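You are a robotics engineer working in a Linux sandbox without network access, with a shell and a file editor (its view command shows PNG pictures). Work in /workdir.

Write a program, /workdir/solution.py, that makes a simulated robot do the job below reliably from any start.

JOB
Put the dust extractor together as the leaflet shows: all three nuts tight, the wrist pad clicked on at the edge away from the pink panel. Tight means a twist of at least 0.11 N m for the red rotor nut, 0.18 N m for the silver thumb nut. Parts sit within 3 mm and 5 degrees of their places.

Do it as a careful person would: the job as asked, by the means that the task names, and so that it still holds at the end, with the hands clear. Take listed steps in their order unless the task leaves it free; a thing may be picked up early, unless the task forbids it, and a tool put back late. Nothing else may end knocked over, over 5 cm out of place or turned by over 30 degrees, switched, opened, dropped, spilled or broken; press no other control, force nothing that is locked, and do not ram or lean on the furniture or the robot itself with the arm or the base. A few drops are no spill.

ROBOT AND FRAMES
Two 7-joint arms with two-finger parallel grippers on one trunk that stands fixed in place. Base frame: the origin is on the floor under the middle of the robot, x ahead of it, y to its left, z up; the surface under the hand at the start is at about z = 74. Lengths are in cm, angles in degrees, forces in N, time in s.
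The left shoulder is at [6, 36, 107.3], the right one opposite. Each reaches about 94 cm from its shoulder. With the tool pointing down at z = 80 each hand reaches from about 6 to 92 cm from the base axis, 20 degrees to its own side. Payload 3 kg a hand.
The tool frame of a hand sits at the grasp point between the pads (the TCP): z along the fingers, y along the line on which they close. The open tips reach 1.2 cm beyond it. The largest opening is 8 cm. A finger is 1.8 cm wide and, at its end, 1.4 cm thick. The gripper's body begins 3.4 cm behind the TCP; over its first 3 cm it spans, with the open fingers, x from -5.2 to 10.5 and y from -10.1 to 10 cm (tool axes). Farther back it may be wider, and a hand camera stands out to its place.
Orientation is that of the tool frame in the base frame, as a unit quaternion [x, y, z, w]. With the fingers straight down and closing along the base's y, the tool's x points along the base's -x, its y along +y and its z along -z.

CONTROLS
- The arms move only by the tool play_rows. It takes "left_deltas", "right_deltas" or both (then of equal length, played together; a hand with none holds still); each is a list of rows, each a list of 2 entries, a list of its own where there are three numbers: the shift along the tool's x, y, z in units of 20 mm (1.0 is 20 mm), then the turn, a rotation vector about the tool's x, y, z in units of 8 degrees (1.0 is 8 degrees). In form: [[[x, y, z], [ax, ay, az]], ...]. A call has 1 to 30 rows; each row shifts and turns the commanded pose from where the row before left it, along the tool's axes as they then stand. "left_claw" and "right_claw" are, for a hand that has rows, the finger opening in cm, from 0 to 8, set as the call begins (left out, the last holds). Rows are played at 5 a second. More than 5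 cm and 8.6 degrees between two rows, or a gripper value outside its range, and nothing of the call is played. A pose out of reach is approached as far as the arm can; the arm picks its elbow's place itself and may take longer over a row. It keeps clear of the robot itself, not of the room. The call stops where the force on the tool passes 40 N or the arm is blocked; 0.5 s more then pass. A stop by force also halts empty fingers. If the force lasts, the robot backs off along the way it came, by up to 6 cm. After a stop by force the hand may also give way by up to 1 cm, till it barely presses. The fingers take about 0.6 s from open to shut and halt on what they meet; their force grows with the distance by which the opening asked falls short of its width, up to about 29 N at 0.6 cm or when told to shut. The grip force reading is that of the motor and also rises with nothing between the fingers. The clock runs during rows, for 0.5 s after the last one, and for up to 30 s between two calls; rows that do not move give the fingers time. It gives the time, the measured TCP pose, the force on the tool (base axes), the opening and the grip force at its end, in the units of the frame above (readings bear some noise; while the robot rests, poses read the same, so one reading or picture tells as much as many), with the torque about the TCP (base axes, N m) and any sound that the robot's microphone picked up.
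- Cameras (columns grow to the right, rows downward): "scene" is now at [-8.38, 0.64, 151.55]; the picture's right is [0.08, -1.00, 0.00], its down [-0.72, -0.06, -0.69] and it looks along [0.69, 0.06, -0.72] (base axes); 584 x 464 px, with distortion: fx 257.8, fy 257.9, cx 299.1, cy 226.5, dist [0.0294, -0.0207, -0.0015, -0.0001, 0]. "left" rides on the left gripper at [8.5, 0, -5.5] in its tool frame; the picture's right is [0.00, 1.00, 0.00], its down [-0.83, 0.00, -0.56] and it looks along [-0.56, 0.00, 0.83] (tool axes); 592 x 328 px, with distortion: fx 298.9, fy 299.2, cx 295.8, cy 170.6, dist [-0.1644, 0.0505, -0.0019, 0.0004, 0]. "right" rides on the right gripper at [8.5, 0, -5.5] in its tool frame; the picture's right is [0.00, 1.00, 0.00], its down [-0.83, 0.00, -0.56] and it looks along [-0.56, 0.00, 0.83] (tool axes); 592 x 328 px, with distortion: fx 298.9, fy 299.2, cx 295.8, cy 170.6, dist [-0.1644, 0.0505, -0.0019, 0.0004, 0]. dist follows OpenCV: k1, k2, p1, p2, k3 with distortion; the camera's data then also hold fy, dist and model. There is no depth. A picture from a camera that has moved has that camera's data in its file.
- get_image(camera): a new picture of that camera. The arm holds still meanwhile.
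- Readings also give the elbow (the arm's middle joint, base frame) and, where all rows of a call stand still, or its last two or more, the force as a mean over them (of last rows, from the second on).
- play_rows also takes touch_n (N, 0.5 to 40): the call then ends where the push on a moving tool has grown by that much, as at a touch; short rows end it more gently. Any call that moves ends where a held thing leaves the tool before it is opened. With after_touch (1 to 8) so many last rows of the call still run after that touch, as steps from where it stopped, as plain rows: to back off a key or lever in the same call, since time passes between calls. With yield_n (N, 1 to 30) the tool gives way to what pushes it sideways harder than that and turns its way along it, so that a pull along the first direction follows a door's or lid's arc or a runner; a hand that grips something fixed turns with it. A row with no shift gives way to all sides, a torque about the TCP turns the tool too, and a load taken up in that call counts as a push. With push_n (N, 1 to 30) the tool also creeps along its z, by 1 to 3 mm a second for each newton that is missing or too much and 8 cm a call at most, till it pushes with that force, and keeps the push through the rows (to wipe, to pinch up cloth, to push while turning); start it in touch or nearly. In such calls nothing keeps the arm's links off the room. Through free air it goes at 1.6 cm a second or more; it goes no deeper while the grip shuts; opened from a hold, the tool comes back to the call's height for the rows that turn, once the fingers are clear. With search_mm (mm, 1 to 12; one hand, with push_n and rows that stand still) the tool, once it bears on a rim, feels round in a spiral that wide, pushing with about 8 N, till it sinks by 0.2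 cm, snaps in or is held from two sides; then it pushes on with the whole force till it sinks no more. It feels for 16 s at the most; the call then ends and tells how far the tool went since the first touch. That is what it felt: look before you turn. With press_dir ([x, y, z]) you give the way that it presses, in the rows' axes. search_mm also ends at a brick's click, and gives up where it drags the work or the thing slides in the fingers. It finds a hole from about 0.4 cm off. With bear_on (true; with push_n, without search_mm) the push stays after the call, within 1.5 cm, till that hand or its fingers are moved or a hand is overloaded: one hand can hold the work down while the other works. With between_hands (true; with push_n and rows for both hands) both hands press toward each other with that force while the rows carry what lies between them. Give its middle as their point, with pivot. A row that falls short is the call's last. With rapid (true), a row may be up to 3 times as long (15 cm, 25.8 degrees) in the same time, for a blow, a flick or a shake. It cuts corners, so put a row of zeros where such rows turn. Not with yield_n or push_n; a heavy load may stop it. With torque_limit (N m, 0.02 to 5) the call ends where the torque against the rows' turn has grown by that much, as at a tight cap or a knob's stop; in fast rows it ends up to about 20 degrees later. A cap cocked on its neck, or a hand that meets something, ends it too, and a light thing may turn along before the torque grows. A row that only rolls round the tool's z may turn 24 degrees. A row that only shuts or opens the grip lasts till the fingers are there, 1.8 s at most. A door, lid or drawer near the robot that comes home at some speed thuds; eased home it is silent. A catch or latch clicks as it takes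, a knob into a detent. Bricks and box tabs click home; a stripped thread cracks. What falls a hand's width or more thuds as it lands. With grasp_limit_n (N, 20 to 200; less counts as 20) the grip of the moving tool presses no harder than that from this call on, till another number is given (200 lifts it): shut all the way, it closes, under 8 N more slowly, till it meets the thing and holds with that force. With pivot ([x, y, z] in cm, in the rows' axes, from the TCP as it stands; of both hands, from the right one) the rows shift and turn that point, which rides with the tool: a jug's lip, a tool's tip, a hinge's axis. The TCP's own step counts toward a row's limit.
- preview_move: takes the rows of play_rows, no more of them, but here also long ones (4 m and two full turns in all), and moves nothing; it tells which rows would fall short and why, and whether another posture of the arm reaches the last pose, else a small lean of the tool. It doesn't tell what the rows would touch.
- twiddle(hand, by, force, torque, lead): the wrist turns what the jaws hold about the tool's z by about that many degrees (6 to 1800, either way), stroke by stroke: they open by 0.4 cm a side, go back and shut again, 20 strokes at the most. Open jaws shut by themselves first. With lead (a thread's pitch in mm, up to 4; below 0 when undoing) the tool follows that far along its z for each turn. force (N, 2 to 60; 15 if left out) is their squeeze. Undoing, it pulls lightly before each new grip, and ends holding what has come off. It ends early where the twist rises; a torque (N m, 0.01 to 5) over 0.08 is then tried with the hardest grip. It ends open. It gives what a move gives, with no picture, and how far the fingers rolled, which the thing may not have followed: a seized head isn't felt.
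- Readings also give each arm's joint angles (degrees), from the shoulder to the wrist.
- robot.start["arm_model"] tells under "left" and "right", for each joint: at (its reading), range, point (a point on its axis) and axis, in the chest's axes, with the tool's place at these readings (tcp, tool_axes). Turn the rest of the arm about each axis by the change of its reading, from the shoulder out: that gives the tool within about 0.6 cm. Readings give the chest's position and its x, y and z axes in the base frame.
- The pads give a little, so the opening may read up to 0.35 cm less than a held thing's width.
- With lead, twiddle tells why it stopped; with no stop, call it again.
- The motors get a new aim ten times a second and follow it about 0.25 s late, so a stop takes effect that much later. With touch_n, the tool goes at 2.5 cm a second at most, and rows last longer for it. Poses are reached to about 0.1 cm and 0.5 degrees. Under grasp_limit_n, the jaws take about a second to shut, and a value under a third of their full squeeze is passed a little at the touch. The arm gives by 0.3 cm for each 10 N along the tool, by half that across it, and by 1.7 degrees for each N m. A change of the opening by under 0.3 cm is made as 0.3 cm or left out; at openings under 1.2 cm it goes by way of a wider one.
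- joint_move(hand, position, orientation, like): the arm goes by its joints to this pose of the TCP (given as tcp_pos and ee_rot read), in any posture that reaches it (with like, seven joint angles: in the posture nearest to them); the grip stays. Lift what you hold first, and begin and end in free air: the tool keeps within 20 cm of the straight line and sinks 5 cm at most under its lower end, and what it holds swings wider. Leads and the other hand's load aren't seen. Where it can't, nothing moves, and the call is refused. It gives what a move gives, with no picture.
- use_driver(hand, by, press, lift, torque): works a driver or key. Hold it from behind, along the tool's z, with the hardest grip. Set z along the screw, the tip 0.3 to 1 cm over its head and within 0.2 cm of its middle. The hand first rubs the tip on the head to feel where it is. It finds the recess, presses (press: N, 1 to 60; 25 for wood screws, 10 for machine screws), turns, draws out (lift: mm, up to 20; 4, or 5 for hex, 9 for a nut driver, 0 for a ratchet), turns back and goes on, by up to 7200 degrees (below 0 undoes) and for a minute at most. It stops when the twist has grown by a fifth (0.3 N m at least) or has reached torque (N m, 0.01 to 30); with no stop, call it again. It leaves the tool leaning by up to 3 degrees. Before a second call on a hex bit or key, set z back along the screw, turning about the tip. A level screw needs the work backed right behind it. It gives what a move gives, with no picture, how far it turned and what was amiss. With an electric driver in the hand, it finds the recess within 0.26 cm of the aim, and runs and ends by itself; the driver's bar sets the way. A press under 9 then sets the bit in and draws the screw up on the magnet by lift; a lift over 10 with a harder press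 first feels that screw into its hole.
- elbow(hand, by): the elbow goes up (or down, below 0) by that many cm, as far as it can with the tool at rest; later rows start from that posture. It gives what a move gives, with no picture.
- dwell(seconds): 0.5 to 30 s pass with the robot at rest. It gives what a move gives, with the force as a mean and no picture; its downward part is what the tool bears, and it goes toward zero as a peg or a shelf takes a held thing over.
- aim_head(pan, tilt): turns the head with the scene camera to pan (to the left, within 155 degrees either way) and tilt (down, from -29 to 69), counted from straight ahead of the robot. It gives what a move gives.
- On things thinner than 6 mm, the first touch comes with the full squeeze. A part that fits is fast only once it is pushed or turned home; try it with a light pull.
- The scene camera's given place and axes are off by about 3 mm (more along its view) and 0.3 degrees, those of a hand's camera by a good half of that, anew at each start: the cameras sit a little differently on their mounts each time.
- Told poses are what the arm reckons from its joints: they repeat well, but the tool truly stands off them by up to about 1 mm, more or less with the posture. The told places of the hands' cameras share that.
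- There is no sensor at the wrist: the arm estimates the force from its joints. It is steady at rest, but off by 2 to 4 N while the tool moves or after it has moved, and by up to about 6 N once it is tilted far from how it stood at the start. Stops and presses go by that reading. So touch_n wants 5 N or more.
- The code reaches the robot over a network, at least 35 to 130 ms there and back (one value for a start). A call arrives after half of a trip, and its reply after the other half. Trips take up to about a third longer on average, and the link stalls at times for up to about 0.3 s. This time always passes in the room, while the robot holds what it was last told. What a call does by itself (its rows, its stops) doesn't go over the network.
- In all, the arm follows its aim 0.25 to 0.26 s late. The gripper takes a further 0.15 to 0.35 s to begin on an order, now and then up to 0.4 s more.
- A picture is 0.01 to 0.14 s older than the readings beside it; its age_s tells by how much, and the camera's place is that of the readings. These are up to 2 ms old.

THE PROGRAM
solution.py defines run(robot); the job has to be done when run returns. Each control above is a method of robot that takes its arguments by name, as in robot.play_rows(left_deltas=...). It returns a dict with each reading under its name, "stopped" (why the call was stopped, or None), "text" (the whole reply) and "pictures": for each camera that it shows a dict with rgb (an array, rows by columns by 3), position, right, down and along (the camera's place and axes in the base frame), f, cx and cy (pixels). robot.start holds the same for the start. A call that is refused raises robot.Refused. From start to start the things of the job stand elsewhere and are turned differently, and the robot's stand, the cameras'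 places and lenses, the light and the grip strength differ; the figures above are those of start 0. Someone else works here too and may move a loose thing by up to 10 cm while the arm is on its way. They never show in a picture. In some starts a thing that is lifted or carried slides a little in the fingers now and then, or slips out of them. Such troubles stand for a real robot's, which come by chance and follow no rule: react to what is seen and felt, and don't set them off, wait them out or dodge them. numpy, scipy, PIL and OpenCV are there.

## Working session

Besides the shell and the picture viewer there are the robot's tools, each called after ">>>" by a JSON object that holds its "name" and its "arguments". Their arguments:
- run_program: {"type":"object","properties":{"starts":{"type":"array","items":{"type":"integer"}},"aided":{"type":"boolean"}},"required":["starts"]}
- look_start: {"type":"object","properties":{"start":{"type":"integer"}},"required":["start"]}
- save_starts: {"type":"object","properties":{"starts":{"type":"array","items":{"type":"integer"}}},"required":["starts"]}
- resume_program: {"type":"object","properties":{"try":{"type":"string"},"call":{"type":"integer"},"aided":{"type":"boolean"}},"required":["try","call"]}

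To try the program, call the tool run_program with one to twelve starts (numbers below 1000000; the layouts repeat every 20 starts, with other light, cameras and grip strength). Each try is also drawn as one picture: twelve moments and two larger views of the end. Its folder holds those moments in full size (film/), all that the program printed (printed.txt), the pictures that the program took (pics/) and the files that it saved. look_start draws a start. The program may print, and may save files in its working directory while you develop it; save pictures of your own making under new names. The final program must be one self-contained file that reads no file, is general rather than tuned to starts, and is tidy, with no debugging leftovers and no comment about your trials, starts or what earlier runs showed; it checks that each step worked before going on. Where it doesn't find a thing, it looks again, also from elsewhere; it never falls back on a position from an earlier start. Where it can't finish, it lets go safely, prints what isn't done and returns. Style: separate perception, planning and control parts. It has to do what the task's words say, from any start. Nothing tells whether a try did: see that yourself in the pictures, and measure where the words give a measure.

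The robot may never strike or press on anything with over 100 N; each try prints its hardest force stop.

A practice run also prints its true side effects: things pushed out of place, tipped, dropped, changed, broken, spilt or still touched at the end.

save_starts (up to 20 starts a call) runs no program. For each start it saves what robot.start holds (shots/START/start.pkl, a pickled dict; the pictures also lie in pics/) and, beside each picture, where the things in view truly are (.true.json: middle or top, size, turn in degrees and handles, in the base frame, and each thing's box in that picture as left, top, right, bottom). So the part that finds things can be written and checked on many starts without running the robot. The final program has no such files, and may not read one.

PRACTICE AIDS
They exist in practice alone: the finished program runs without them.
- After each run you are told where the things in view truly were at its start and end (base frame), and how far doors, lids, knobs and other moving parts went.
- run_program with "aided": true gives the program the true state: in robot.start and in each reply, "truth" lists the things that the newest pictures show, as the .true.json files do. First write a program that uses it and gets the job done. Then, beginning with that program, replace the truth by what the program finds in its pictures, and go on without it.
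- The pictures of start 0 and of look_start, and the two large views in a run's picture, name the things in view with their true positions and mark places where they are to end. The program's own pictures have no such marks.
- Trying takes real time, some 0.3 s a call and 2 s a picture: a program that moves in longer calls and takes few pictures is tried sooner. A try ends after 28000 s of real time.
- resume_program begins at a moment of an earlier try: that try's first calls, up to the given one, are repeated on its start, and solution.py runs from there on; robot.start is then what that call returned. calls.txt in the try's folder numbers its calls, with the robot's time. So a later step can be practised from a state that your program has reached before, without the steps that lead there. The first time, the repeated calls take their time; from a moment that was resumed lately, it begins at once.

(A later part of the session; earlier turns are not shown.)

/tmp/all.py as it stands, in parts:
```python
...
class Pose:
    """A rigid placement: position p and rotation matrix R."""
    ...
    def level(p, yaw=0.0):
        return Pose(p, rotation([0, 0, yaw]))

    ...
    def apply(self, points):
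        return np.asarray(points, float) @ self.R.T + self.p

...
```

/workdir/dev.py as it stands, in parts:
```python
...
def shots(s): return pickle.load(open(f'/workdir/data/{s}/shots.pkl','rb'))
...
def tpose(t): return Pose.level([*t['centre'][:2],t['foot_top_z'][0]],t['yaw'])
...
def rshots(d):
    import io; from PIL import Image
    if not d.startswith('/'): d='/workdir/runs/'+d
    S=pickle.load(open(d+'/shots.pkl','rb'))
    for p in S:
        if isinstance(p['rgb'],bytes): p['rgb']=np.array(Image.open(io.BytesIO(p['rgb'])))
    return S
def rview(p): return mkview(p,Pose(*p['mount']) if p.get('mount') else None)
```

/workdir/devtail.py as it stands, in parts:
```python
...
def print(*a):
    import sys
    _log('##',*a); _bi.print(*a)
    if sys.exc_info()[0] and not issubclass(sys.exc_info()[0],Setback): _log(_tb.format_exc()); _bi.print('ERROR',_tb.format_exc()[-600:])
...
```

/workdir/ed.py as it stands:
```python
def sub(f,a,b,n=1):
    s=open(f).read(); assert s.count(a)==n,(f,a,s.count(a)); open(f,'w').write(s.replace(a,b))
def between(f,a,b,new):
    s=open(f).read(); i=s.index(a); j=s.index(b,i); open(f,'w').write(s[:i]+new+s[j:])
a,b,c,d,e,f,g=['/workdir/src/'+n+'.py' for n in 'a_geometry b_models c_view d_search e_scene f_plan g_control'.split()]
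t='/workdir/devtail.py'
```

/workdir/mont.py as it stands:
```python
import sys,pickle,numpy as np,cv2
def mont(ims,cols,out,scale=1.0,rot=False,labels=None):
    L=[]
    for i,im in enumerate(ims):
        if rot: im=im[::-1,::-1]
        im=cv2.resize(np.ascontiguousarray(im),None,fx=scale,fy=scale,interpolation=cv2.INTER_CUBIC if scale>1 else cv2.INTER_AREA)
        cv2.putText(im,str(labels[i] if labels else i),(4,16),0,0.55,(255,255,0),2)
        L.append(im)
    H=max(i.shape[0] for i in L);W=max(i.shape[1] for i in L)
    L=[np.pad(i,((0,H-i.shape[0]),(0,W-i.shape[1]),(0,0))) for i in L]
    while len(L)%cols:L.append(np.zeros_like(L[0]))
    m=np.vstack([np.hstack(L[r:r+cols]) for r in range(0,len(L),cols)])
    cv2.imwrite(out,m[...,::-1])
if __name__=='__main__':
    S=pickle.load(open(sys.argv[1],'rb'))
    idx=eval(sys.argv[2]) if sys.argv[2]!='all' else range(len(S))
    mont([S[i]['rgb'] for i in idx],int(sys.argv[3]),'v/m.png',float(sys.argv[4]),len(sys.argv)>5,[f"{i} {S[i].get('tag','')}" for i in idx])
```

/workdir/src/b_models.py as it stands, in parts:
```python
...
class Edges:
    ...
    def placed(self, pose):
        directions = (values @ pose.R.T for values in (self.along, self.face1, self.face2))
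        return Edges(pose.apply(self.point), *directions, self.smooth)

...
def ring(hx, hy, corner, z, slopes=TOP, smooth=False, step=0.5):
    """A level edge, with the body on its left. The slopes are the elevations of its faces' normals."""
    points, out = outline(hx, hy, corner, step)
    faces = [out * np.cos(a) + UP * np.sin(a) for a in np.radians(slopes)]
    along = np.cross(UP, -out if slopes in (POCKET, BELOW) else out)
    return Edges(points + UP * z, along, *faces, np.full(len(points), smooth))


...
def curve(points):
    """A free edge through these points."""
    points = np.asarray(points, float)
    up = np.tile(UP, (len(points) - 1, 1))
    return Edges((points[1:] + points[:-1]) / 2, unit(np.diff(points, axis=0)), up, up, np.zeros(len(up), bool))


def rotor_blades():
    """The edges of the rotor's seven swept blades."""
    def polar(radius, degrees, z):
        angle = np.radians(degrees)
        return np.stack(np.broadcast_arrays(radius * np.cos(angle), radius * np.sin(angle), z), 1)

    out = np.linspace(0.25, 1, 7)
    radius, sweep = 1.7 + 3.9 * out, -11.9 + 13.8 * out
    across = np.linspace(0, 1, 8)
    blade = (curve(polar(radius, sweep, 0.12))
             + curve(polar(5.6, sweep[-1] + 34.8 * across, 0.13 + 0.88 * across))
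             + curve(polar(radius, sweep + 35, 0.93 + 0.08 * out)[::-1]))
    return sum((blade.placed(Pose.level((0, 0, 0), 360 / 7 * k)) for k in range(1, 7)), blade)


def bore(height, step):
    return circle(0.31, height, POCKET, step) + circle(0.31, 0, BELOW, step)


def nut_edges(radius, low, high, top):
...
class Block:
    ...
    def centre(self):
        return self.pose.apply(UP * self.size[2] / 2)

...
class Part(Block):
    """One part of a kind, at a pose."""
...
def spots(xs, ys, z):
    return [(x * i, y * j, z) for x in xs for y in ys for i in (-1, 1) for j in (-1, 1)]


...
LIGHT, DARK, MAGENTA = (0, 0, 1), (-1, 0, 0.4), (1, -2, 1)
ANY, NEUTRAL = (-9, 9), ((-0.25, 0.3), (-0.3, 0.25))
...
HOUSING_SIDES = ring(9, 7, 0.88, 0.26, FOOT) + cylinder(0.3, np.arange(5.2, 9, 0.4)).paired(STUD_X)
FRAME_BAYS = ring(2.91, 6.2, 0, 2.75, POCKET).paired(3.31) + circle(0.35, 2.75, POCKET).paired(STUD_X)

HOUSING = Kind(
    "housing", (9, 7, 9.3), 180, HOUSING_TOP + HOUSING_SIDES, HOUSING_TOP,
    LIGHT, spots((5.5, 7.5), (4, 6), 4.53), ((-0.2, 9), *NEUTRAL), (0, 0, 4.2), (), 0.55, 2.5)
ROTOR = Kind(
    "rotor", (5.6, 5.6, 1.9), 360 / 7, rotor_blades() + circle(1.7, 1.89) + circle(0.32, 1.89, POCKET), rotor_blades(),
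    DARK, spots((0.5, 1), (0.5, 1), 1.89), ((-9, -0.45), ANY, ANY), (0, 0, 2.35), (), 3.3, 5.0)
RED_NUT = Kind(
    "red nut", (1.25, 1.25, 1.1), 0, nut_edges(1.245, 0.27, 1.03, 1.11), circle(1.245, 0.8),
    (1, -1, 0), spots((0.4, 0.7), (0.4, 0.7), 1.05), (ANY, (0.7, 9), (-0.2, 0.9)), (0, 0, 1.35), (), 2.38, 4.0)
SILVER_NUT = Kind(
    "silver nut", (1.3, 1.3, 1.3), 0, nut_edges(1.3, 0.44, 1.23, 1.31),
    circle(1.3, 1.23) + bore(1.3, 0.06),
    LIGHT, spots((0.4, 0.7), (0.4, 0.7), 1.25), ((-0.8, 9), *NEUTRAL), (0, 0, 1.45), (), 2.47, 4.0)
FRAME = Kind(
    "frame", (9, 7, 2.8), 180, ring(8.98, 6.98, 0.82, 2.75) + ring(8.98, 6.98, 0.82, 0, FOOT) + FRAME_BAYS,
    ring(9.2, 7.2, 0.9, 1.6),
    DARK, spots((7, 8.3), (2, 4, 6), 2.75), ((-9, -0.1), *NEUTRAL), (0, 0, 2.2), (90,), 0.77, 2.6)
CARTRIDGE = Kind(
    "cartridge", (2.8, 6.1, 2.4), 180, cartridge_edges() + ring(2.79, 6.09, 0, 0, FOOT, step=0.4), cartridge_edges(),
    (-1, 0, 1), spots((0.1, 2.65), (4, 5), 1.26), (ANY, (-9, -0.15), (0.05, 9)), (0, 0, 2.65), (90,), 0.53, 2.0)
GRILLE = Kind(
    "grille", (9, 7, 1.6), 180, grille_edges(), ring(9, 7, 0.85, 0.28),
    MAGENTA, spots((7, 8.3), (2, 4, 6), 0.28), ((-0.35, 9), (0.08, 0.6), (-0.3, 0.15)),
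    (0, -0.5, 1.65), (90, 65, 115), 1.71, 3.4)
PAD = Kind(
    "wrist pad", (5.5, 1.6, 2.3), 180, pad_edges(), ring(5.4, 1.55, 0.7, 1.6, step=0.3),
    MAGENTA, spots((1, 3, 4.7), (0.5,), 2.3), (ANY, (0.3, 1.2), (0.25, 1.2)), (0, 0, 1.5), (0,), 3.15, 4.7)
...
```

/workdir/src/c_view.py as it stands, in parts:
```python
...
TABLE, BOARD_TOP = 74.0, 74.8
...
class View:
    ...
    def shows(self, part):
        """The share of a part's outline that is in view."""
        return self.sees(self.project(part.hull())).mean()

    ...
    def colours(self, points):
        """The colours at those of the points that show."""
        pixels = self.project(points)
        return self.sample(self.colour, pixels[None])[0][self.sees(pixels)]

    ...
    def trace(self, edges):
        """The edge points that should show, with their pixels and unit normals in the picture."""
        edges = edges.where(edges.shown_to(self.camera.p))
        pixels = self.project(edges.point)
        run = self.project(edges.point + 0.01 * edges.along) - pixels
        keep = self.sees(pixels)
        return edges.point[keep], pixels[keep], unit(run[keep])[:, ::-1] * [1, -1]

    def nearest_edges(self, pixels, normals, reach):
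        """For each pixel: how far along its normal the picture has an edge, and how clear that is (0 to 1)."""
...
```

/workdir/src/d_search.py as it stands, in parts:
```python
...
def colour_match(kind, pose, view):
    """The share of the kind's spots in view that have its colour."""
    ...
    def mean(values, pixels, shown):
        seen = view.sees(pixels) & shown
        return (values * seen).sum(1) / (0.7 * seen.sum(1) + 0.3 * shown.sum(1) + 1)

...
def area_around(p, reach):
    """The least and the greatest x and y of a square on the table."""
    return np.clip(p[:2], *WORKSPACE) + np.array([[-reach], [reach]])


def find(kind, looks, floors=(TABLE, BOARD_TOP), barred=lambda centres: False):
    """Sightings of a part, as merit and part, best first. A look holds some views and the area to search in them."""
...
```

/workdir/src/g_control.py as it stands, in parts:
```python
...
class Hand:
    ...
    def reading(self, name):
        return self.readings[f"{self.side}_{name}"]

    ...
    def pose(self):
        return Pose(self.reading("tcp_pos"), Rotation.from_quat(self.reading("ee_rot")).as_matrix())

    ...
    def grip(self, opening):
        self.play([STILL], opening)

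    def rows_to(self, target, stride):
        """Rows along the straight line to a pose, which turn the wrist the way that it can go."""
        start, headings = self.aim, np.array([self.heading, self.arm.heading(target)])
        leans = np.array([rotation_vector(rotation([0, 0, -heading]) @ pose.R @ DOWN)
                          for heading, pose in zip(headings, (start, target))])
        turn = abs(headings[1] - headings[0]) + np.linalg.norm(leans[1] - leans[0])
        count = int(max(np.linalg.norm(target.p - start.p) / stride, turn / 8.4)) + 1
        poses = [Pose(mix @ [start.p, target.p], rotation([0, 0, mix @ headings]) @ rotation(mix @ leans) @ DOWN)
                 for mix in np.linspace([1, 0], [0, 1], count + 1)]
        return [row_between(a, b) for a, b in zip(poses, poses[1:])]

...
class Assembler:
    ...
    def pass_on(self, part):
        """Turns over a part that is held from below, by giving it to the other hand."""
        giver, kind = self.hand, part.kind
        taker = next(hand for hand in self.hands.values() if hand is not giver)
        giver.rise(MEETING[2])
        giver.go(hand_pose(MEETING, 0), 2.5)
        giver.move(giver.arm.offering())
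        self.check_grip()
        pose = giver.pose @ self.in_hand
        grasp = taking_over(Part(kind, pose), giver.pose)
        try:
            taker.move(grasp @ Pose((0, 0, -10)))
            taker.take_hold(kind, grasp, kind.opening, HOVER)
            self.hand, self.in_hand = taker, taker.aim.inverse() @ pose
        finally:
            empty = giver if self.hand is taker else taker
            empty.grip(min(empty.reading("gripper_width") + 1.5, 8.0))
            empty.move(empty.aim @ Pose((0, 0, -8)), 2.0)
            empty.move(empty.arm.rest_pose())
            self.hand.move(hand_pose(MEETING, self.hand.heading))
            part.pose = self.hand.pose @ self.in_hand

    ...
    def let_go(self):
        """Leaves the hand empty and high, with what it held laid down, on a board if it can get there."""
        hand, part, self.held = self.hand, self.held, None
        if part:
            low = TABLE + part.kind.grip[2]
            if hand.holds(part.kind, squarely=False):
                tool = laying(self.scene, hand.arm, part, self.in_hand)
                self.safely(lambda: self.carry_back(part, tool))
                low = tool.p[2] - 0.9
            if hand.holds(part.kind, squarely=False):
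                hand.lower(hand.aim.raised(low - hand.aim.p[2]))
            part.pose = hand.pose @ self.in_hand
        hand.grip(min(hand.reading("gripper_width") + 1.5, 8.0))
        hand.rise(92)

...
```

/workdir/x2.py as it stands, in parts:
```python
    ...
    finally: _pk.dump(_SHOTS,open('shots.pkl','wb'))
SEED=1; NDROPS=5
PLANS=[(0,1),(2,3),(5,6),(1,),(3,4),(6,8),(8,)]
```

View /workdir/v/a.png

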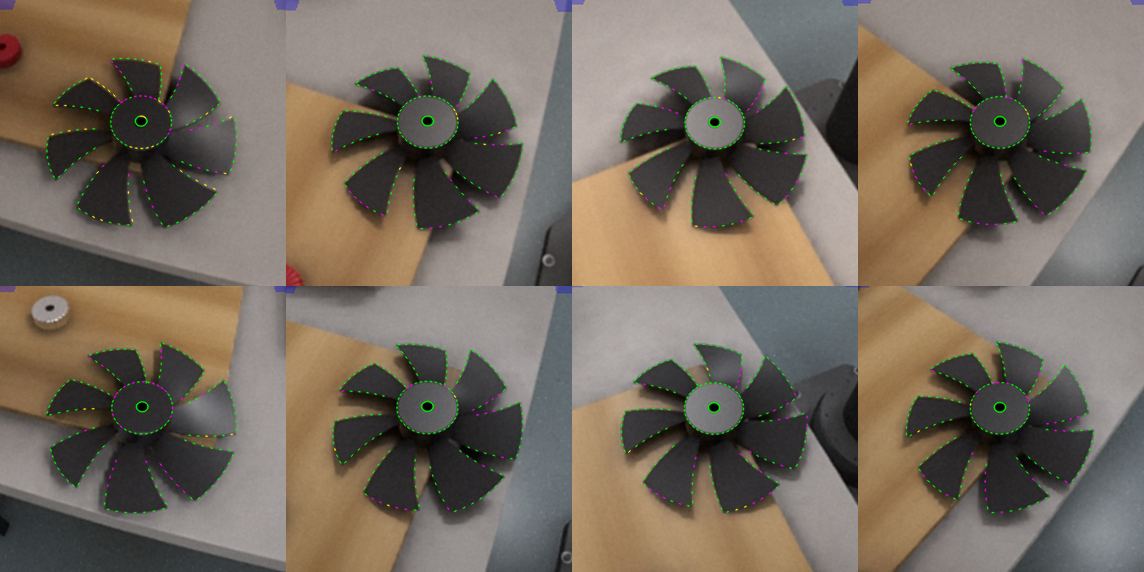

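```bash
cd /workdir && export OMP_NUM_THREADS=1 OPENBLAS_NUM_THREADS=1; ls -d runs/0[23]*_start* | wc -l; cat > t24.py <<'E'
from dev import *
import collections,os
K={'extractor rotor':ROTOR,'red rotor nut':RED_NUT,'filter frame':FRAME,'filter cartridge':CARTRIDGE,'extractor grille':GRILLE,'silver thumb nut':SILVER_NUT,'wrist pad':PAD,'extractor housing':HOUSING}
out=[]
for d in sorted(glob.glob('runs/0[23]*_start*')):
    if d[5:8] not in('028','029','031','038','039') or not os.path.exists(d+'/shots.pkl'): continue
    S=rshots(d[5:])
    for i,p in enumerate(S):
        if not p.get('truth') or not p.get('mount'): continue
        tag=p['tag']; v=None
        for t in p['truth']:
            k=K.get(t['name'])
            if k is None or t['tilt']>3: continue
            nxt=[q['tag'] for q in S[max(i-1,0):i]]
            if tag.split()[0] in('locate','inspect') and tag.endswith(k.name): mode=tag.split()[0]
            elif tag=='look_down' and nxt and nxt[0]=='aim '+k.name and t['foot_top_z'][0]>75.2: mode='seat'
            else: continue
            v=v or rview(p); pose=tpose(t)
            if v.shows(Part(k,pose))<0.5 or np.linalg.norm(v.camera.p-pose.p)>27: continue
            out.append((k.name,mode,d[5:],i,colour_match(k,pose,v),np.median(v.colours(pose.apply(k.spots)),0),pose.p,pose.R))
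pickle.dump(out,open('/tmp/col.pkl','wb'))
G=collections.defaultdict(list)
for o in out: G[o[:2]].append(o)
for key in sorted(G):
    L=sorted(G[key],key=lambda o:o[4]); c=np.array([o[4] for o in L])
    print(key,len(L),'<.5:%d <.8:%d'%((c<.5).sum(),(c<.8).sum()),[(o[2][:3]+o[2][9:],o[3],round(float(o[4]),2),np.round(o[5].astype(float),2).tolist()) for o in L[:2] if o[4]<0.8])
E
time python3 t24.py
```

```text
86
('cartridge', 'inspect') 59 <.5:0 <.8:0 []
('cartridge', 'locate') 181 <.5:0 <.8:0 []
('cartridge', 'seat') 84 <.5:0 <.8:0 []
('frame', 'inspect') 18 <.5:0 <.8:1 [('039203', 60, 0.72, [0.01, 0.04, 0.01])]
('frame', 'locate') 67 <.5:0 <.8:0 []
('frame', 'seat') 28 <.5:0 <.8:0 []
('grille', 'inspect') 17 <.5:0 <.8:0 []
('grille', 'locate') 64 <.5:0 <.8:0 []
('grille', 'seat') 28 <.5:0 <.8:0 []
('red nut', 'inspect') 20 <.5:0 <.8:0 []
('red nut', 'locate') 78 <.5:0 <.8:0 []
('red nut', 'seat') 28 <.5:0 <.8:0 []
('rotor', 'inspect') 20 <.5:0 <.8:0 []
('rotor', 'locate') 95 <.5:13 <.8:23 [('029114', 32, 0.0, [0.14, 0.03, 0.0]), ('029114', 21, 0.01, [0.05, 0.04, 0.01])]
('rotor', 'seat') 30 <.5:0 <.8:0 []
('silver nut', 'inspect') 52 <.5:0 <.8:0 []
('silver nut', 'locate') 204 <.5:0 <.8:0 []
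('silver nut', 'seat') 72 <.5:1 <.8:1 [('029115', 63, 0.0, [nan, nan, nan])]
('wrist pad', 'inspect') 17 <.5:0 <.8:0 []
('wrist pad', 'locate') 58 <.5:0 <.8:0 []
('wrist pad', 'seat') 27 <.5:0 <.8:0 []
numpy/_core/fromnumeric.py:3860: RuntimeWarning: Mean of empty slice.
  return _methods._mean(a, axis=axis, dtype=dtype,
numpy/_core/_methods.py:136: RuntimeWarning: invalid value encountered in divide
  ret = um.true_divide(

real	0m30.853s
user	0m29.967s
sys	0m0.430s
```

```bash
cd /workdir && export OMP_NUM_THREADS=1 OPENBLAS_NUM_THREADS=1; python3 - <<'E'
from ed import *
between(b,'def rotor_blades():','def bore(','''def polar(radius, degrees, z):
    radius, angle, z = np.broadcast_arrays(radius, np.radians(degrees), z)
    return np.stack([radius * np.cos(angle), radius * np.sin(angle), z], -1).reshape(-1, 3)


def rotor_blades():
    """The edges of the rotor's seven swept blades."""
    out = np.linspace(0.25, 1, 7)
    radius, sweep = 1.7 + 3.9 * out, -11.9 + 13.8 * out
    across = np.linspace(0, 1, 8)
    blade = (curve(polar(radius, sweep, 0.12))
             + curve(polar(5.6, sweep[-1] + 34.8 * across, 0.13 + 0.88 * across))
             + curve(polar(radius, sweep + 35, 0.93 + 0.08 * out)[::-1]))
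    return sum((blade.placed(Pose.level((0, 0, 0), 360 / 7 * k)) for k in range(1, 7)), blade)


''')
sub(b,'''    DARK, spots((0.5, 1), (0.5, 1), 1.89), ((-9, -0.45), ANY, ANY), (0, 0, 2.35), (), 3.3, 5.0)''',
'''    DARK, BLADE_SPOTS, ((-9, -0.45), ANY, ANY), (0, 0, 2.35), (), 3.3, 5.0)''')
sub(b,'''FRAME_BAYS = ring(''','''BLADE_SPOTS = polar([3.2, 4.8], np.add.outer(np.arange(7) * 360 / 7, [11, 17]), 0.55)   # the flat hub can glare
FRAME_BAYS = ring(''')
sub(g,'''    def rows_to(self''','''    def release(self):
        """Opens the fingers a little if they are shut on something."""
        if self.reading("grip_force") > 3:
            self.grip(min(self.reading("gripper_width") + 1.5, 8.0))

    def rows_to(self''')
sub(g,'''            empty.grip(min(empty.reading("gripper_width") + 1.5, 8.0))
''','''            empty.release()
''')
sub(g,'''        hand.grip(min(hand.reading("gripper_width") + 1.5, 8.0))
''','''        hand.release()
''')
E
python3 t24.py 2>/dev/null | grep rotor; grep -h "claw': 2.2[0-9]\|claw': 2.3[0-9]" runs/039_start200/log.txt | head -4 | cut -c1-150; grep -hE "claw': [3-8]" runs/039_*/log.txt | sed -E 's/.* w [0-9.]+ ([0-9.]+) j7.*/\1/' | sort -n | tail -5
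```

```text
('rotor', 'inspect') 20 <.5:0 <.8:0 []
('rotor', 'locate') 95 <.5:0 <.8:0 []
('rotor', 'seat') 30 <.5:0 <.8:0 []
 410.4       c217 l 1 {'claw': 2.23} p [64.74, 8.49, 79.36] h48.8 F [0.9, 2.1, 0.0] Mz -0.12 w 2.45 17.5 j7 64.6 ey 21.01 
 416.5       c221 l 1 {'claw': 2.23} p [64.71, 8.49, 79.29] h48.7 F [1.6, 0.7, -0.7] Mz -0.08 w 2.4 18.0 j7 64.0 ey 20.91 
 422.8       c225 l 1 {'claw': 2.23} p [64.66, 8.49, 79.25] h49.0 F [2.2, 1.8, -0.1] Mz 0.04 w 2.41 18.0 j7 65.0 ey 21.1 
 429.2       c229 l 1 {'claw': 2.23} p [64.71, 8.57, 79.23] h48.7 F [0.9, 0.6, -0.3] Mz -0.04 w 2.45 18.4 j7 64.5 ey 21.0 
0.3
0.3
0.3
0.3
0.3
```

```bash
cd /workdir && sed -i 's/^SEED=1; NDROPS=5/SEED=2; NDROPS=4/' x2.py; ./mk x2.py
```

```text
(no output)
```

>>> {"name": "run_program", "arguments": {"starts": [118,124,119,121,125], "aided": true}}

```text
start 118: the program ran to its end; ended at 539 s after 287 calls; force stops 0; side effects: none; picture: runs/040_start118/film.png
truly, at the start (base frame, cm): extractor housing middle [60.9, -4.8, 78.6], turned 160.0 degrees; extractor rotor middle [45.4, 19.8, 75.7], turned -129.0 degrees; filter frame middle [68.8, 16.8, 76.2], turned 102.0 degrees; filter cartridge middle [51.6, -21.8, 76.0], turned -90.0 degrees; filter cartridge middle [51.6, -30.6, 76.0], turned -90.0 degrees; extractor grille middle [69.2, -32.3, 75.6], turned -104.0 degrees; red rotor nut middle [46.8, 36.5, 75.1], turned 108.0 degrees; silver thumb nut middle [53.1, 32.5, 75.4], turned -90.0 degrees; silver thumb nut middle [63.3, 33.1, 75.4], turned -28.0 degrees; wrist pad middle [51.6, -38.8, 75.9], turned 0.0 degrees; rotor board middle [60.6, 25.0, 74.4], turned -90.0 degrees; filter board middle [60.6, -30.0, 74.4], turned -90.0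 degrees; door lever middle [18.8, 62.2, 102.1], turned to -0.0 degrees (shut 0.0, open 40.0)
truly, at the end (base frame, cm): extractor housing middle [65.8, 2.8, 78.6], turned 167.0 degrees; extractor rotor middle [45.4, 19.8, 75.7], turned -129.0 degrees; filter frame middle [65.8, 2.7, 80.0], turned -13.0 degrees; filter cartridge middle [51.6, -21.8, 76.0], turned -90.0 degrees; filter cartridge middle [51.6, -30.6, 76.0], turned -90.0 degrees; extractor grille middle [65.9, 2.8, 82.2], turned 167.0 degrees; red rotor nut middle [46.8, 36.5, 75.1], turned 108.0 degrees; silver thumb nut middle [53.1, 32.5, 75.4], turned -90.0 degrees; silver thumb nut middle [63.3, 33.1, 75.4], turned -28.0 degrees; wrist pad middle [64.8, -2.3, 82.9], turned -12.0 degrees; filter board middle [60.6, -30.0, 74.4], turned -90.0 degrees; rotor board middle [60.6, 25.0, 74.4], turned -90.0 degrees; black powder jar middle [69.6, -54.0, 76.1], turned -90.0 degrees; yellow powder jar middle [76.1, -54.0, 76.1], turned -90.0 degrees; purple powder jar middle [69.6, -60.5, 76.1], turned -90.0 degrees; beige powder jar middle [76.1, -60.5, 76.1], turned -90.0 degrees
truly, parts that move: door lever turns from 0 (shut) to 40 (open) degrees: -0 at the start, -0 to -0 on the way, -0 at the end
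wrist pad: it slipped out of the fingers
wrist pad: the hand needs more room for it
wrist pad: it leans and is laid flat first
wrist pad: it lay upside down and is laid right first
wrist pad: it slipped out of the fingers
wrist pad: it slipped out of the fingers
wrist pad: it slipped out of the fingers
The extractor is assembled.

start 124: the program ran to its end; ended at 473 s after 257 calls; force stops 0; side effects: none; picture: runs/040_start124/film.png
truly, at the start (base frame, cm): extractor housing middle [68.1, -9.6, 78.6], turned -136.0 degrees; extractor rotor middle [51.1, 10.1, 75.7], turned 177.0 degrees; filter frame middle [73.6, 20.0, 76.2], turned -90.0 degrees; filter cartridge middle [56.6, -26.8, 76.0], turned -90.0 degrees; filter cartridge middle [56.6, -35.6, 76.0], turned -90.0 degrees; extractor grille middle [77.0, -38.2, 75.6], turned 1.0 degrees; red rotor nut middle [50.4, 21.5, 75.3], turned -112.0 degrees; silver thumb nut middle [58.1, 27.5, 75.4], turned -90.0 degrees; silver thumb nut middle [63.6, 27.5, 75.4], turned -90.0 degrees; wrist pad middle [56.6, -43.8, 75.9], turned 0.0 degrees; rotor board middle [65.6, 20.0, 74.4], turned -90.0 degrees; filter board middle [65.6, -35.0, 74.4], turned -90.0 degrees; black powder jar middle [74.6, -59.0, 76.1], turned -90.0 degrees; yellow powder jar middle [81.1, -59.0, 76.1], turned -90.0 degrees
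truly, at the end (base frame, cm): extractor housing middle [66.4, -9.7, 78.6], turned -136.0 degrees; extractor rotor middle [51.1, 10.1, 75.7], turned 177.0 degrees; filter frame middle [66.5, -9.8, 80.0], turned -136.0 degrees; filter cartridge middle [56.6, -26.8, 76.0], turned -90.0 degrees; filter cartridge middle [56.6, -35.6, 76.0], turned -90.0 degrees; extractor grille middle [66.4, -9.7, 82.2], turned -136.0 degrees; red rotor nut middle [50.4, 21.5, 75.3], turned -112.0 degrees; silver thumb nut middle [61.0, -15.1, 82.9], turned 147.0 degrees; silver thumb nut middle [71.8, -4.4, 82.9], turned -106.0 degrees; wrist pad middle [70.0, -13.4, 82.9], turned 45.0 degrees; filter board middle [65.6, -35.0, 74.4], turned -90.0 degrees; rotor board middle [65.6, 20.0, 74.4], turned -90.0 degrees; door lever middle [23.8, 57.2, 102.1], turned to -0.0 degrees (shut 0.0, open 40.0); black powder jar middle [74.6, -59.0, 76.1], turned -90.0 degrees; yellow powder jar middle [81.1, -59.0, 76.1], turned -90.0 degrees; purple powder jar middle [74.6, -65.5, 76.1], turned -90.0 degrees
truly, parts that move: door lever turns from 0 (shut) to 40 (open) degrees: -0 at the start, -0 to -0 on the way, -0 at the end
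silver nut: it slipped out of the fingers
silver nut: it lay upside down and is laid right first
silver nut: it slipped out of the fingers
silver nut: it has moved
wrist pad: it slipped out of the fingers
The extractor is assembled.

start 119: the program ran to its end; ended at 1073 s after 476 calls; force stops 0; side effects: none; picture: runs/040_start119/film.png
truly, at the start (base frame, cm): extractor housing middle [65.7, -7.0, 78.6], turned -163.0 degrees; extractor rotor middle [53.1, 13.2, 75.6], turned -65.0 degrees; filter frame middle [74.4, 26.2, 76.2], turned -87.0 degrees; filter cartridge middle [56.6, -21.8, 76.0], turned -90.0 degrees; filter cartridge middle [56.6, -30.6, 76.0], turned -90.0 degrees; extractor grille middle [73.6, -30.0, 75.6], turned -90.0 degrees; red rotor nut middle [50.3, 25.6, 75.3], turned -116.0 degrees; silver thumb nut middle [58.5, 32.9, 75.4], turned -87.0 degrees; silver thumb nut middle [64.0, 33.1, 75.4], turned -87.0 degrees; wrist pad middle [56.6, -38.8, 75.9], turned 0.0 degrees; filter board middle [65.6, -30.0, 74.4], turned -90.0 degrees; rotor board middle [66.4, 25.8, 74.4], turned -87.0 degrees
truly, at the end (base frame, cm): extractor housing middle [65.7, -7.0, 78.6], turned -163.0 degrees; extractor rotor middle [65.7, -6.9, 76.3], turned -14.0 degrees; filter frame middle [74.4, 26.2, 76.2], turned -87.0 degrees; filter cartridge middle [56.6, -21.8, 76.0], turned -90.0 degrees; filter cartridge middle [56.6, -30.6, 76.0], turned -90.0 degrees; extractor grille middle [73.6, -30.0, 75.6], turned -90.0 degrees; red rotor nut middle [60.8, -7.1, 76.0], turned 3.0 degrees; silver thumb nut middle [58.5, 32.9, 75.4], turned -87.0 degrees; silver thumb nut middle [64.0, 33.1, 75.4], turned -87.0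 degrees; wrist pad middle [56.6, -38.8, 75.9], turned 0.0 degrees; filter board middle [65.6, -30.0, 74.4], turned -90.0 degrees; rotor board middle [66.4, 25.8, 74.4], turned -87.0 degrees; black powder jar middle [74.6, -54.0, 76.1], turned -90.0 degrees; door lever middle [23.8, 62.2, 102.1], turned to -0.0 degrees (shut 0.0, open 40.0); purple powder jar middle [74.6, -60.5, 76.1], turned -90.0 degrees; yellow powder jar middle [81.1, -54.0, 76.1], turned -90.0 degrees
truly, parts that move: door lever turns from 0 (shut) to 40 (open) degrees: -0 at the start, -0 to -0 on the way, -0 at the end
rotor: it slipped out of the fingers
rotor: it slipped out of the fingers
rotor: it slipped out of the fingers
rotor: it slipped out of the fingers
red nut: it slipped out of the fingers
red nut: it is not where it was
red nut: it is not where it was
red nut: it is not where it was
red nut: it is not where it was
red nut: it is not where it was
red nut: it is not where it was
red nut: it is not where it was
red nut: it is not where it was
red nut: it is not where it was
red nut: it is not where it was
Not done: red nut

start 121: the program ran to its end; ended at 797 s after 384 calls; force stops 0; side effects: none; picture: runs/040_start121/film.png
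truly, at the start (base frame, cm): extractor housing middle [64.1, 0.0, 78.6], turned -9.0 degrees; extractor rotor middle [56.1, 16.6, 75.7], turned 91.0 degrees; filter frame middle [73.9, 24.2, 76.2], turned -87.0 degrees; filter cartridge middle [55.8, -21.1, 76.0], turned -87.0 degrees; filter cartridge middle [56.3, -29.9, 76.0], turned -87.0 degrees; extractor grille middle [73.6, -23.5, 75.6], turned -90.0 degrees; red rotor nut middle [50.1, 32.8, 75.3], turned -54.0 degrees; silver thumb nut middle [58.1, 30.9, 75.4], turned -87.0 degrees; silver thumb nut middle [63.6, 31.2, 75.4], turned -87.0 degrees; wrist pad middle [60.6, -39.5, 75.9], turned -105.0 degrees; rotor board middle [65.9, 23.8, 74.4], turned -87.0 degrees; filter board middle [65.2, -28.8, 74.4], turned -87.0 degrees; door lever middle [23.8, 62.2, 102.1], turned to -0.0 degrees (shut 0.0, open 40.0)
truly, at the end (base frame, cm): extractor housing middle [59.8, -5.5, 78.6], turned -7.0 degrees; extractor rotor middle [56.1, 16.6, 75.7], turned 91.0 degrees; filter frame middle [59.9, -5.5, 80.0], turned 173.0 degrees; filter cartridge middle [53.3, -21.2, 76.0], turned -95.0 degrees; filter cartridge middle [56.3, -29.9, 76.0], turned -87.0 degrees; extractor grille middle [59.8, -5.5, 82.2], turned -7.0 degrees; red rotor nut middle [50.1, 32.8, 75.3], turned -54.0 degrees; silver thumb nut middle [58.1, 30.9, 75.4], turned -87.0 degrees; wrist pad middle [60.6, -39.5, 75.9], turned -105.0 degrees; filter board middle [65.2, -28.8, 74.4], turned -87.0 degrees; rotor board middle [65.9, 23.8, 74.4], turned -87.0 degrees; black powder jar middle [74.6, -54.0, 76.1], turned -90.0 degrees; door lever middle [23.8, 62.2, 102.1], turned to -0.0 degrees (shut 0.0, open 40.0); purple powder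 jar middle [74.6, -60.5, 76.1], turned -90.0 degrees; yellow powder jar middle [81.1, -54.0, 76.1], turned -90.0 degrees; beige powder jar middle [81.1, -60.5, 76.1], turned -90.0 degrees
truly, parts that move: door lever turns from 0 (shut) to 40 (open) degrees: -0 at the start, -0 to -0 on the way, -0 at the end
grille: it slipped out of the fingers
grille: it slipped out of the fingers
silver nut: it has moved
silver nut: it slipped out of the fingers
silver nut: the hand needs more room for it
silver nut: it slipped out of the fingers
silver nut: the hand needs more room for it
silver nut: it slipped out of the fingers
silver nut: the fingers did not get it
silver nut: the fingers did not get it
silver nut: the fingers did not get it
silver nut: the fingers did not get it
silver nut: the fingers did not get it
Not done: silver nut

start 125: the program ran to its end; ended at 714 s after 379 calls; force stops 0; side effects: none; picture: runs/040_start125/film.png
truly, at the start (base frame, cm): extractor housing middle [74.4, 2.6, 78.6], turned -93.0 degrees; extractor rotor middle [56.8, 21.1, 75.7], turned -150.0 degrees; filter frame middle [73.4, 29.6, 76.2], turned -90.0 degrees; filter cartridge middle [56.0, -15.4, 76.0], turned -100.0 degrees; filter cartridge middle [56.6, -25.6, 76.0], turned -90.0 degrees; extractor grille middle [73.6, -25.0, 75.6], turned -90.0 degrees; red rotor nut middle [49.3, 37.5, 75.3], turned -143.0 degrees; silver thumb nut middle [58.0, 37.3, 75.4], turned -90.0 degrees; silver thumb nut middle [62.3, 40.3, 75.4], turned -126.0 degrees; wrist pad middle [56.6, -33.8, 75.9], turned 0.0 degrees; rotor board middle [65.4, 29.7, 74.4], turned -90.0 degrees; filter board middle [65.6, -25.0, 74.4], turned -90.0 degrees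; door lever middle [23.8, 67.2, 102.1], turned to -0.0 degrees (shut 0.0, open 40.0)
truly, at the end (base frame, cm): extractor housing middle [59.2, 5.7, 78.6], turned -90.0 degrees; extractor rotor middle [56.8, 21.1, 75.7], turned -150.0 degrees; filter frame middle [59.3, 5.6, 80.0], turned -90.0 degrees; filter cartridge middle [56.0, -15.4, 76.0], turned -100.0 degrees; filter cartridge middle [56.5, -25.6, 76.0], turned -90.0 degrees; extractor grille middle [59.2, 5.7, 82.2], turned -90.0 degrees; red rotor nut middle [49.3, 37.5, 75.3], turned -143.0 degrees; silver thumb nut middle [58.0, 37.3, 75.4], turned -90.0 degrees; silver thumb nut middle [62.3, 40.3, 75.4], turned -126.0 degrees; wrist pad middle [67.1, -26.4, 77.1], turned -2.0 degrees; rotor board middle [65.4, 29.7, 74.4], turned -90.0 degrees; filter board middle [65.6, -25.0, 74.4], turned -90.0 degrees; black powder jar middle [74.6, -49.0, 76.1], turned -90.0 degrees; purple powder jar middle [74.6, -55.5, 76.1], turned -90.0 degrees; yellow powder jar middle [81.1, -49.0, 76.1], turned -90.0 degrees; door lever middle [23.8, 67.2, 102.1], turned to -0.0 degrees (shut 0.0, open 40.0)
truly, parts that move: door lever turns from 0 (shut) to 40 (open) degrees: -0 at the start, -0 to -0 on the way, -0 at the end
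wrist pad: it has moved
wrist pad: it slipped out of the fingers
wrist pad: the hand needs more room for it
wrist pad: the hand needs more room for it
wrist pad: it leans and is laid flat first
wrist pad: it leans and is laid flat first
wrist pad: it leans and is laid flat first
wrist pad: it leans and is laid flat first
wrist pad: it leans and is laid flat first
wrist pad: it leans and is laid flat first
wrist pad: it leans and is laid flat first
Not done: wrist pad
```

```bash
cd /workdir && W=175 ./L2 040_start125 "DROP wrist" 0 400 | grep -E "DROP|##|laying|located|best_grasp|slide_plan|claw': 0" | uniq -w 12 | head -24; echo; W=175 ./L2 040_start121 "DROP silver" 0 900 | grep -E "DROP|##|laying|located|best_grasp|slide_plan|claw': 0| find " | tail -18
```

```text
235.4 DROP wrist pad dist 7.0
235.4 ## wrist pad: it slipped out of the fingers
263.7 located (70.96 -10.47 79.53 y-94.7 t61.2) T[71.0 -11.5 74.7 y86 t61]
263.7 slide_plan [-9. 0. 0.] 
263.7 ## wrist pad: the hand needs more room for it
263.7 slide_plan [-9. 0. 0.] 
279.5 c151 r 1 {'claw': 0} p [68.95, -0.12, 83.05] h29.4 F [-3.8, -3.9, 2.9] w 1.71 38.8 j7 5.3 ey -23.91 
313.6 located (70.81 -6.82 75.62 y101.4 t89.3) T[72.0 -6.6 74.0 y102 t90]
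313.6 slide_plan [-2. 6. 0.] 
313.6 ## wrist pad: the hand needs more room for it
321.9 slide_plan [-2. 6. 0.] 
333.5 c177 r 1 {'claw': 0} p [60.46, -0.05, 83.05] h33.7 F [-0.5, -0.7, 1.3] w 1.71 38.9 j7 5.6 ey -24.2 
359.4 located (70.48 -5.19 75.63 y-78.9 t89.4) T[72.0 -6.6 74.0 y102 t90]
359.4 best_grasp (70.48 -5.19 75.63 y-78.9 t89.4) T[72.0 -6.6 74.0 y102 t90] heading 101 lean 0 open 4.7 drawback 0 crowd 55 strain 76 
372.9 best_grasp (70.49 -5.25 75.62 y-78.6 t89.2) T[72.0 -6.6 74.0 y102 t90] heading 101 lean 0 open 4.7 drawback 0 crowd 49 strain 76 
380.4 c200 r 1 {'claw': 0} p [71.65, -4.99, 75.96] h101.3 F [-0.1, -1.4, 0.0] w 2.24 39.8 j7 -65.7 ey -27.21 
381.9 ## wrist pad: it leans and is laid flat first
381.9 laying [ 68.5 -20. 79.9] lean 40 part (68.50 -19.33 78.87 y-178.6 t49.2) crowd 0 strain 13 1.0s
418.9 located (66.73 -20.36 76.36 y-179.1 t88.7) T[66.8 -21.5 74.8 y1 t90]
418.9 best_grasp (66.73 -20.36 76.36 y-179.1 t88.7) T[66.8 -21.5 74.8 y1 t90] heading 1 lean 0 open 4.7 drawback 0 crowd 0 strain 12 
426.9 best_grasp (66.72 -20.37 76.35 y-179.1 t88.0) T[66.8 -21.5 74.8 y1 t90] heading 1 lean 0 open 4.7 drawback 0 crowd 0 strain 12 
434.7 c227 r 1 {'claw': 0} p [66.76, -21.48, 76.68] h0.9 F [-2.2, -1.1, 1.1] w 2.24 39.1 j7 11.0 ey -28.99 
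436.1 ## wrist pad: it leans and is laid flat first
436.1 laying [ 67.5 -24.3 79.9] lean 40 part (67.53 -23.68 78.85 y-179.0 t48.0) crowd 0 strain 10 1.0s

639.1 best_grasp (61.00 -8.81 83.15 y137.2 t74.6) T[71.3 -0.8 74.0 y28 t180] heading 174 lean 20 open 4.0 drawback 155 crowd 0 strain 148 
646.1 c329 r 1 {'claw': 0} p [61.85, -8.96, 84.09] h173.7 F [-2.1, -0.5, 1.8] w 0.0 27.1 j7 -141.5 ey -33.89 
646.1 ## silver nut: the fingers did not get it
662.4 find silver nut 0.63(64.23 -7.04 83.30 y5.3 t121.3) 0.60(60.15 -9.21 83.26 y90.8 t63.9) 0.40(70.39 -0.57 74.25 y-1.2 t55.1) 6.4s
678.3 find silver nut 0.58(63.64 -7.30 81.54 y139.4 t73.6) 0.58(63.82 -7.04 84.12 y138.9 t107.2) 0.37(62.42 -8.78 82.13 y79.6 t103.6) 8.1s
678.3 located (63.65 -7.29 81.54 y139.4 t73.6) T[71.3 -0.8 74.0 y28 t180]
678.3 best_grasp (63.65 -7.29 81.54 y139.4 t73.6) T[71.3 -0.8 74.0 y28 t180] heading 173 lean 1 open 4.0 drawback 289 crowd 595 strain 147 8.5s
702.9 best_grasp (63.63 -7.30 81.56 y139.4 t73.8) T[71.3 -0.8 74.0 y28 t180] heading 173 lean 1 open 4.0 drawback 292 crowd 533 strain 147 8.3s
718.0 c355 r 1 {'claw': 0} p [64.31, -7.43, 82.96] h173.5 F [-0.9, 0.8, 0.4] w 0.0 22.9 j7 -133.7 ey -31.01 
718.0 ## silver nut: the fingers did not get it
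733.9 find silver nut 0.63(64.80 -8.10 82.19 y38.9 t119.0) 0.55(63.70 -4.21 83.18 y139.9 t117.7) 0.34(57.15 -7.87 82.15 y-51.4 t96.7) 6.6s
749.9 find silver nut 0.63(65.69 -6.38 82.17 y16.0 t110.0) 0.62(62.33 -7.89 81.63 y-162.6 t77.4) 0.58(63.95 -6.50 83.98 y13.0 t105.7) 8.1s
749.9 located (64.51 -6.09 81.66 y-30.7 t70.1) T[71.3 -0.8 74.0 y28 t180]
749.9 best_grasp (64.51 -6.09 81.66 y-30.7 t70.1) T[71.3 -0.8 74.0 y28 t180] heading 173 lean 2 open 4.0 drawback 259 crowd 252 strain 146 8.2s
774.2 best_grasp (64.48 -6.00 81.72 y-30.7 t70.3) T[71.3 -0.8 74.0 y28 t180] heading 173 lean 2 open 4.0 drawback 260 crowd 41 strain 146 7.9s
789.0 c381 r 1 {'claw': 0} p [65.07, -6.11, 83.13] h172.5 F [-1.4, 0.6, 0.1] w 0.0 24.9 j7 -133.6 ey -30.39 
789.0 ## silver nut: the fingers did not get it
796.8 ## Not done: silver nut
```

View /workdir/runs/040_start121/film.png

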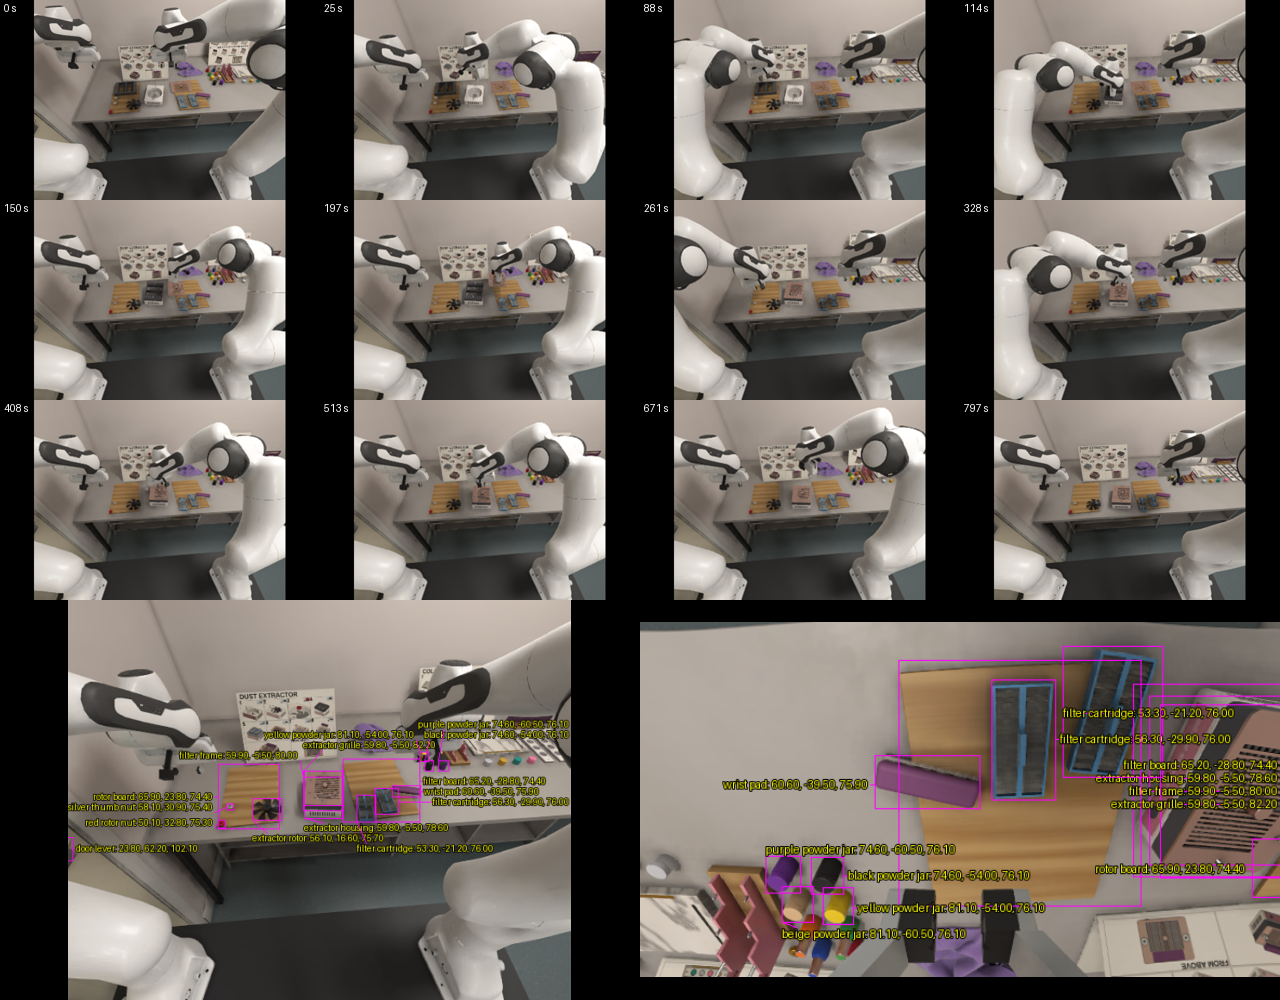

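```bash
cd /workdir && export OMP_NUM_THREADS=1 OPENBLAS_NUM_THREADS=1; cat > t25.py <<'E'
from dev import *
import re,os
def balanced(edges,pose,view):
    _,pixels,normals=view.trace(edges.placed(pose))
    if len(pixels)<10: return 0,0
    offset,clear=view.nearest_edges(pixels,normals,3); w=clear*np.exp(-0.5*offset**2)
    return w.mean(),np.sqrt(max(np.linalg.det(normals.T*w@normals),0)/np.linalg.det(normals.T@normals))
from scipy.spatial.transform import Rotation as Ro
out=[]
for d in sorted(glob.glob('runs/0[34]*_start*')):
    if not os.path.exists(d+'/shots.pkl') or d[5:8] not in ('033','034','037','038','039','040'): continue
    L=open(d+'/log.txt').read().split('\n'); S=None; shots=[]
    for l in L:
        m=re.search(r'shot (\d+) (.*)',l)
        if m: shots=(shots+[int(m[1])]) if m[2]=='locate silver nut' else []
        m=re.search(r'find silver nut (\d\.\d\d)\((\S+) (\S+) (\S+) y(\S+) t(\S+)\)',l)
        if m and shots:
            S=S or rshots(d[5:]); V=[rview(S[i]) for i in shots]; shots=[]
            p=np.array([float(m[i]) for i in (2,3,4)]); t=float(m[6])
            if t<10 and d[5:8]<'039': continue
            R=find(SILVER_NUT,[(V,area_around(p,1.5))],(TABLE,p[2]+2))
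            if not R: continue
            sure,part=R[0]
            T=[np.linalg.norm(np.array(x['centre'])-part.centre) for v in V for x in v.raw['truth'] if x['name']=='silver thumb nut']
            B=np.array([balanced(SILVER_NUT.edges,part.pose,v) for v in V if v.shows(part)>0.3])
            print(d[5:],'TRUE ' if min(T+[9])<0.6 else 'false','%.2f'%sure,'t%.0f z%.1f'%(part.pose.tilt,part.centre[2]),len(V),np.round(B.mean(0),2),'ratio %.2f'%(B[:,1].sum()/B[:,0].sum()),flush=True)
E
time python3 t25.py 2>&1 | sort -k2,2 -k3,3 | cut -c1-100
```

```text
037_start124 TRUE  0.50 t89 z77.3 4 [0.49 0.48] ratio 0.98
040_start124 TRUE  0.54 t178 z74.5 4 [0.51 0.51] ratio 1.00
037_start124 TRUE  0.58 t91 z77.3 3 [0.55 0.53] ratio 0.96
040_start124 TRUE  0.58 t177 z74.6 3 [0.58 0.58] ratio 1.00
039_start212 TRUE  0.60 t44 z75.0 2 [0.6 0.6] ratio 1.00
039_start203 TRUE  0.62 t46 z75.1 2 [0.62 0.61] ratio 0.99
039_start203 TRUE  0.63 t47 z75.1 2 [0.63 0.6 ] ratio 0.96
039_start203 TRUE  0.64 t39 z75.0 2 [0.64 0.64] ratio 1.01
039_start203 TRUE  0.64 t45 z75.1 4 [0.58 0.58] ratio 0.99
039_start203 TRUE  0.66 t44 z75.1 4 [0.59 0.59] ratio 1.01
039_start212 TRUE  0.66 t45 z75.1 4 [0.59 0.58] ratio 0.98
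039_start203 TRUE  0.67 t41 z75.0 4 [0.62 0.61] ratio 0.99
040_start121 TRUE  0.68 t3 z75.5 2 [0.68 0.68] ratio 1.00
040_start124 TRUE  0.68 t3 z75.6 2 [0.68 0.67] ratio 1.00
034_start101 TRUE  0.69 t179 z75.4 3 [0.68 0.68] ratio 1.00
034_start101 TRUE  0.70 t180 z75.4 4 [0.69 0.68] ratio 1.00
040_start121 TRUE  0.73 t1 z75.5 4 [0.71 0.71] ratio 1.00
039_start203 TRUE  0.74 t1 z75.4 2 [0.74 0.74] ratio 1.00
040_start121 TRUE  0.74 t2 z74.6 2 [0.74 0.74] ratio 1.00
040_start121 TRUE  0.74 t2 z74.7 2 [0.74 0.73] ratio 1.00
039_start200 TRUE  0.76 t2 z75.4 2 [0.76 0.76] ratio 1.00
039_start209 TRUE  0.76 t2 z75.4 2 [0.76 0.76] ratio 1.00
040_start124 TRUE  0.76 t1 z75.5 4 [0.75 0.75] ratio 1.00
040_start124 TRUE  0.76 t2 z75.5 2 [0.76 0.76] ratio 1.00
039_start215 TRUE  0.77 t1 z75.4 2 [0.77 0.77] ratio 1.00
039_start203 TRUE  0.78 t1 z75.4 2 [0.78 0.78] ratio 1.00
039_start203 TRUE  0.78 t1 z75.5 2 [0.78 0.78] ratio 1.00
039_start212 TRUE  0.78 t1 z75.4 2 [0.78 0.78] ratio 1.00
039_start212 TRUE  0.78 t2 z75.4 2 [0.78 0.78] ratio 1.00
040_start121 TRUE  0.78 t0 z74.6 4 [0.74 0.74] ratio 1.00
039_start200 TRUE  0.79 t2 z75.4 2 [0.79 0.79] ratio 1.00
039_start206 TRUE  0.79 t2 z75.4 2 [0.79 0.79] ratio 1.00
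039_start206 TRUE  0.79 t2 z75.4 2 [0.79 0.79] ratio 1.00
039_start209 TRUE  0.79 t1 z75.4 2 [0.79 0.78] ratio 1.00
039_start209 TRUE  0.79 t1 z75.4 2 [0.79 0.79] ratio 1.00
039_start215 TRUE  0.79 t2 z75.4 2 [0.79 0.79] ratio 1.00
040_start121 TRUE  0.79 t1 z75.5 2 [0.79 0.79] ratio 1.00
040_start124 TRUE  0.79 t0 z75.5 2 [0.79 0.79] ratio 1.00
039_start206 TRUE  0.80 t1 z75.4 2 [0.8 0.8] ratio 1.00
039_start212 TRUE  0.80 t1 z75.4 2 [0.8  0.79] ratio 1.00
040_start124 TRUE  0.80 t2 z75.5 2 [0.8 0.8] ratio 1.00
040_start121 TRUE  0.81 t2 z74.6 3 [0.74 0.74] ratio 0.99
040_start121 TRUE  0.82 t2 z74.7 3 [0.65 0.64] ratio 1.00
040_start121 TRUE  0.83 t1 z74.7 4 [0.66 0.65] ratio 1.00
040_start121 false 0.55 t65 z82.0 4 [0.47 0.21] ratio 0.45
040_start121 false 0.56 t108 z82.0 4 [0.48 0.21] ratio 0.43
040_start121 false 0.60 t67 z81.7 4 [0.51 0.2 ] ratio 0.39
040_start121 false 0.64 t108 z81.1 4 [0.54 0.22] ratio 0.40
040_start121 false 0.67 t107 z83.9 4 [0.56 0.26] ratio 0.46
040_start121 false 0.68 t118 z79.5 3 [0.61 0.24] ratio 0.39
040_start121 false 0.69 t81 z75.1 3 [0.57 0.26] ratio 0.46
040_start121 false 0.74 t120 z80.5 3 [0.58 0.2 ] ratio 0.34
040_start121 false 0.76 t120 z80.9 3 [0.6 0.2] ratio 0.33
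040_start121 false 0.80 t124 z81.0 3 [0.61 0.28] ratio 0.45
real	3m37.970s
user	3m30.263s
sys	0m2.607s
```

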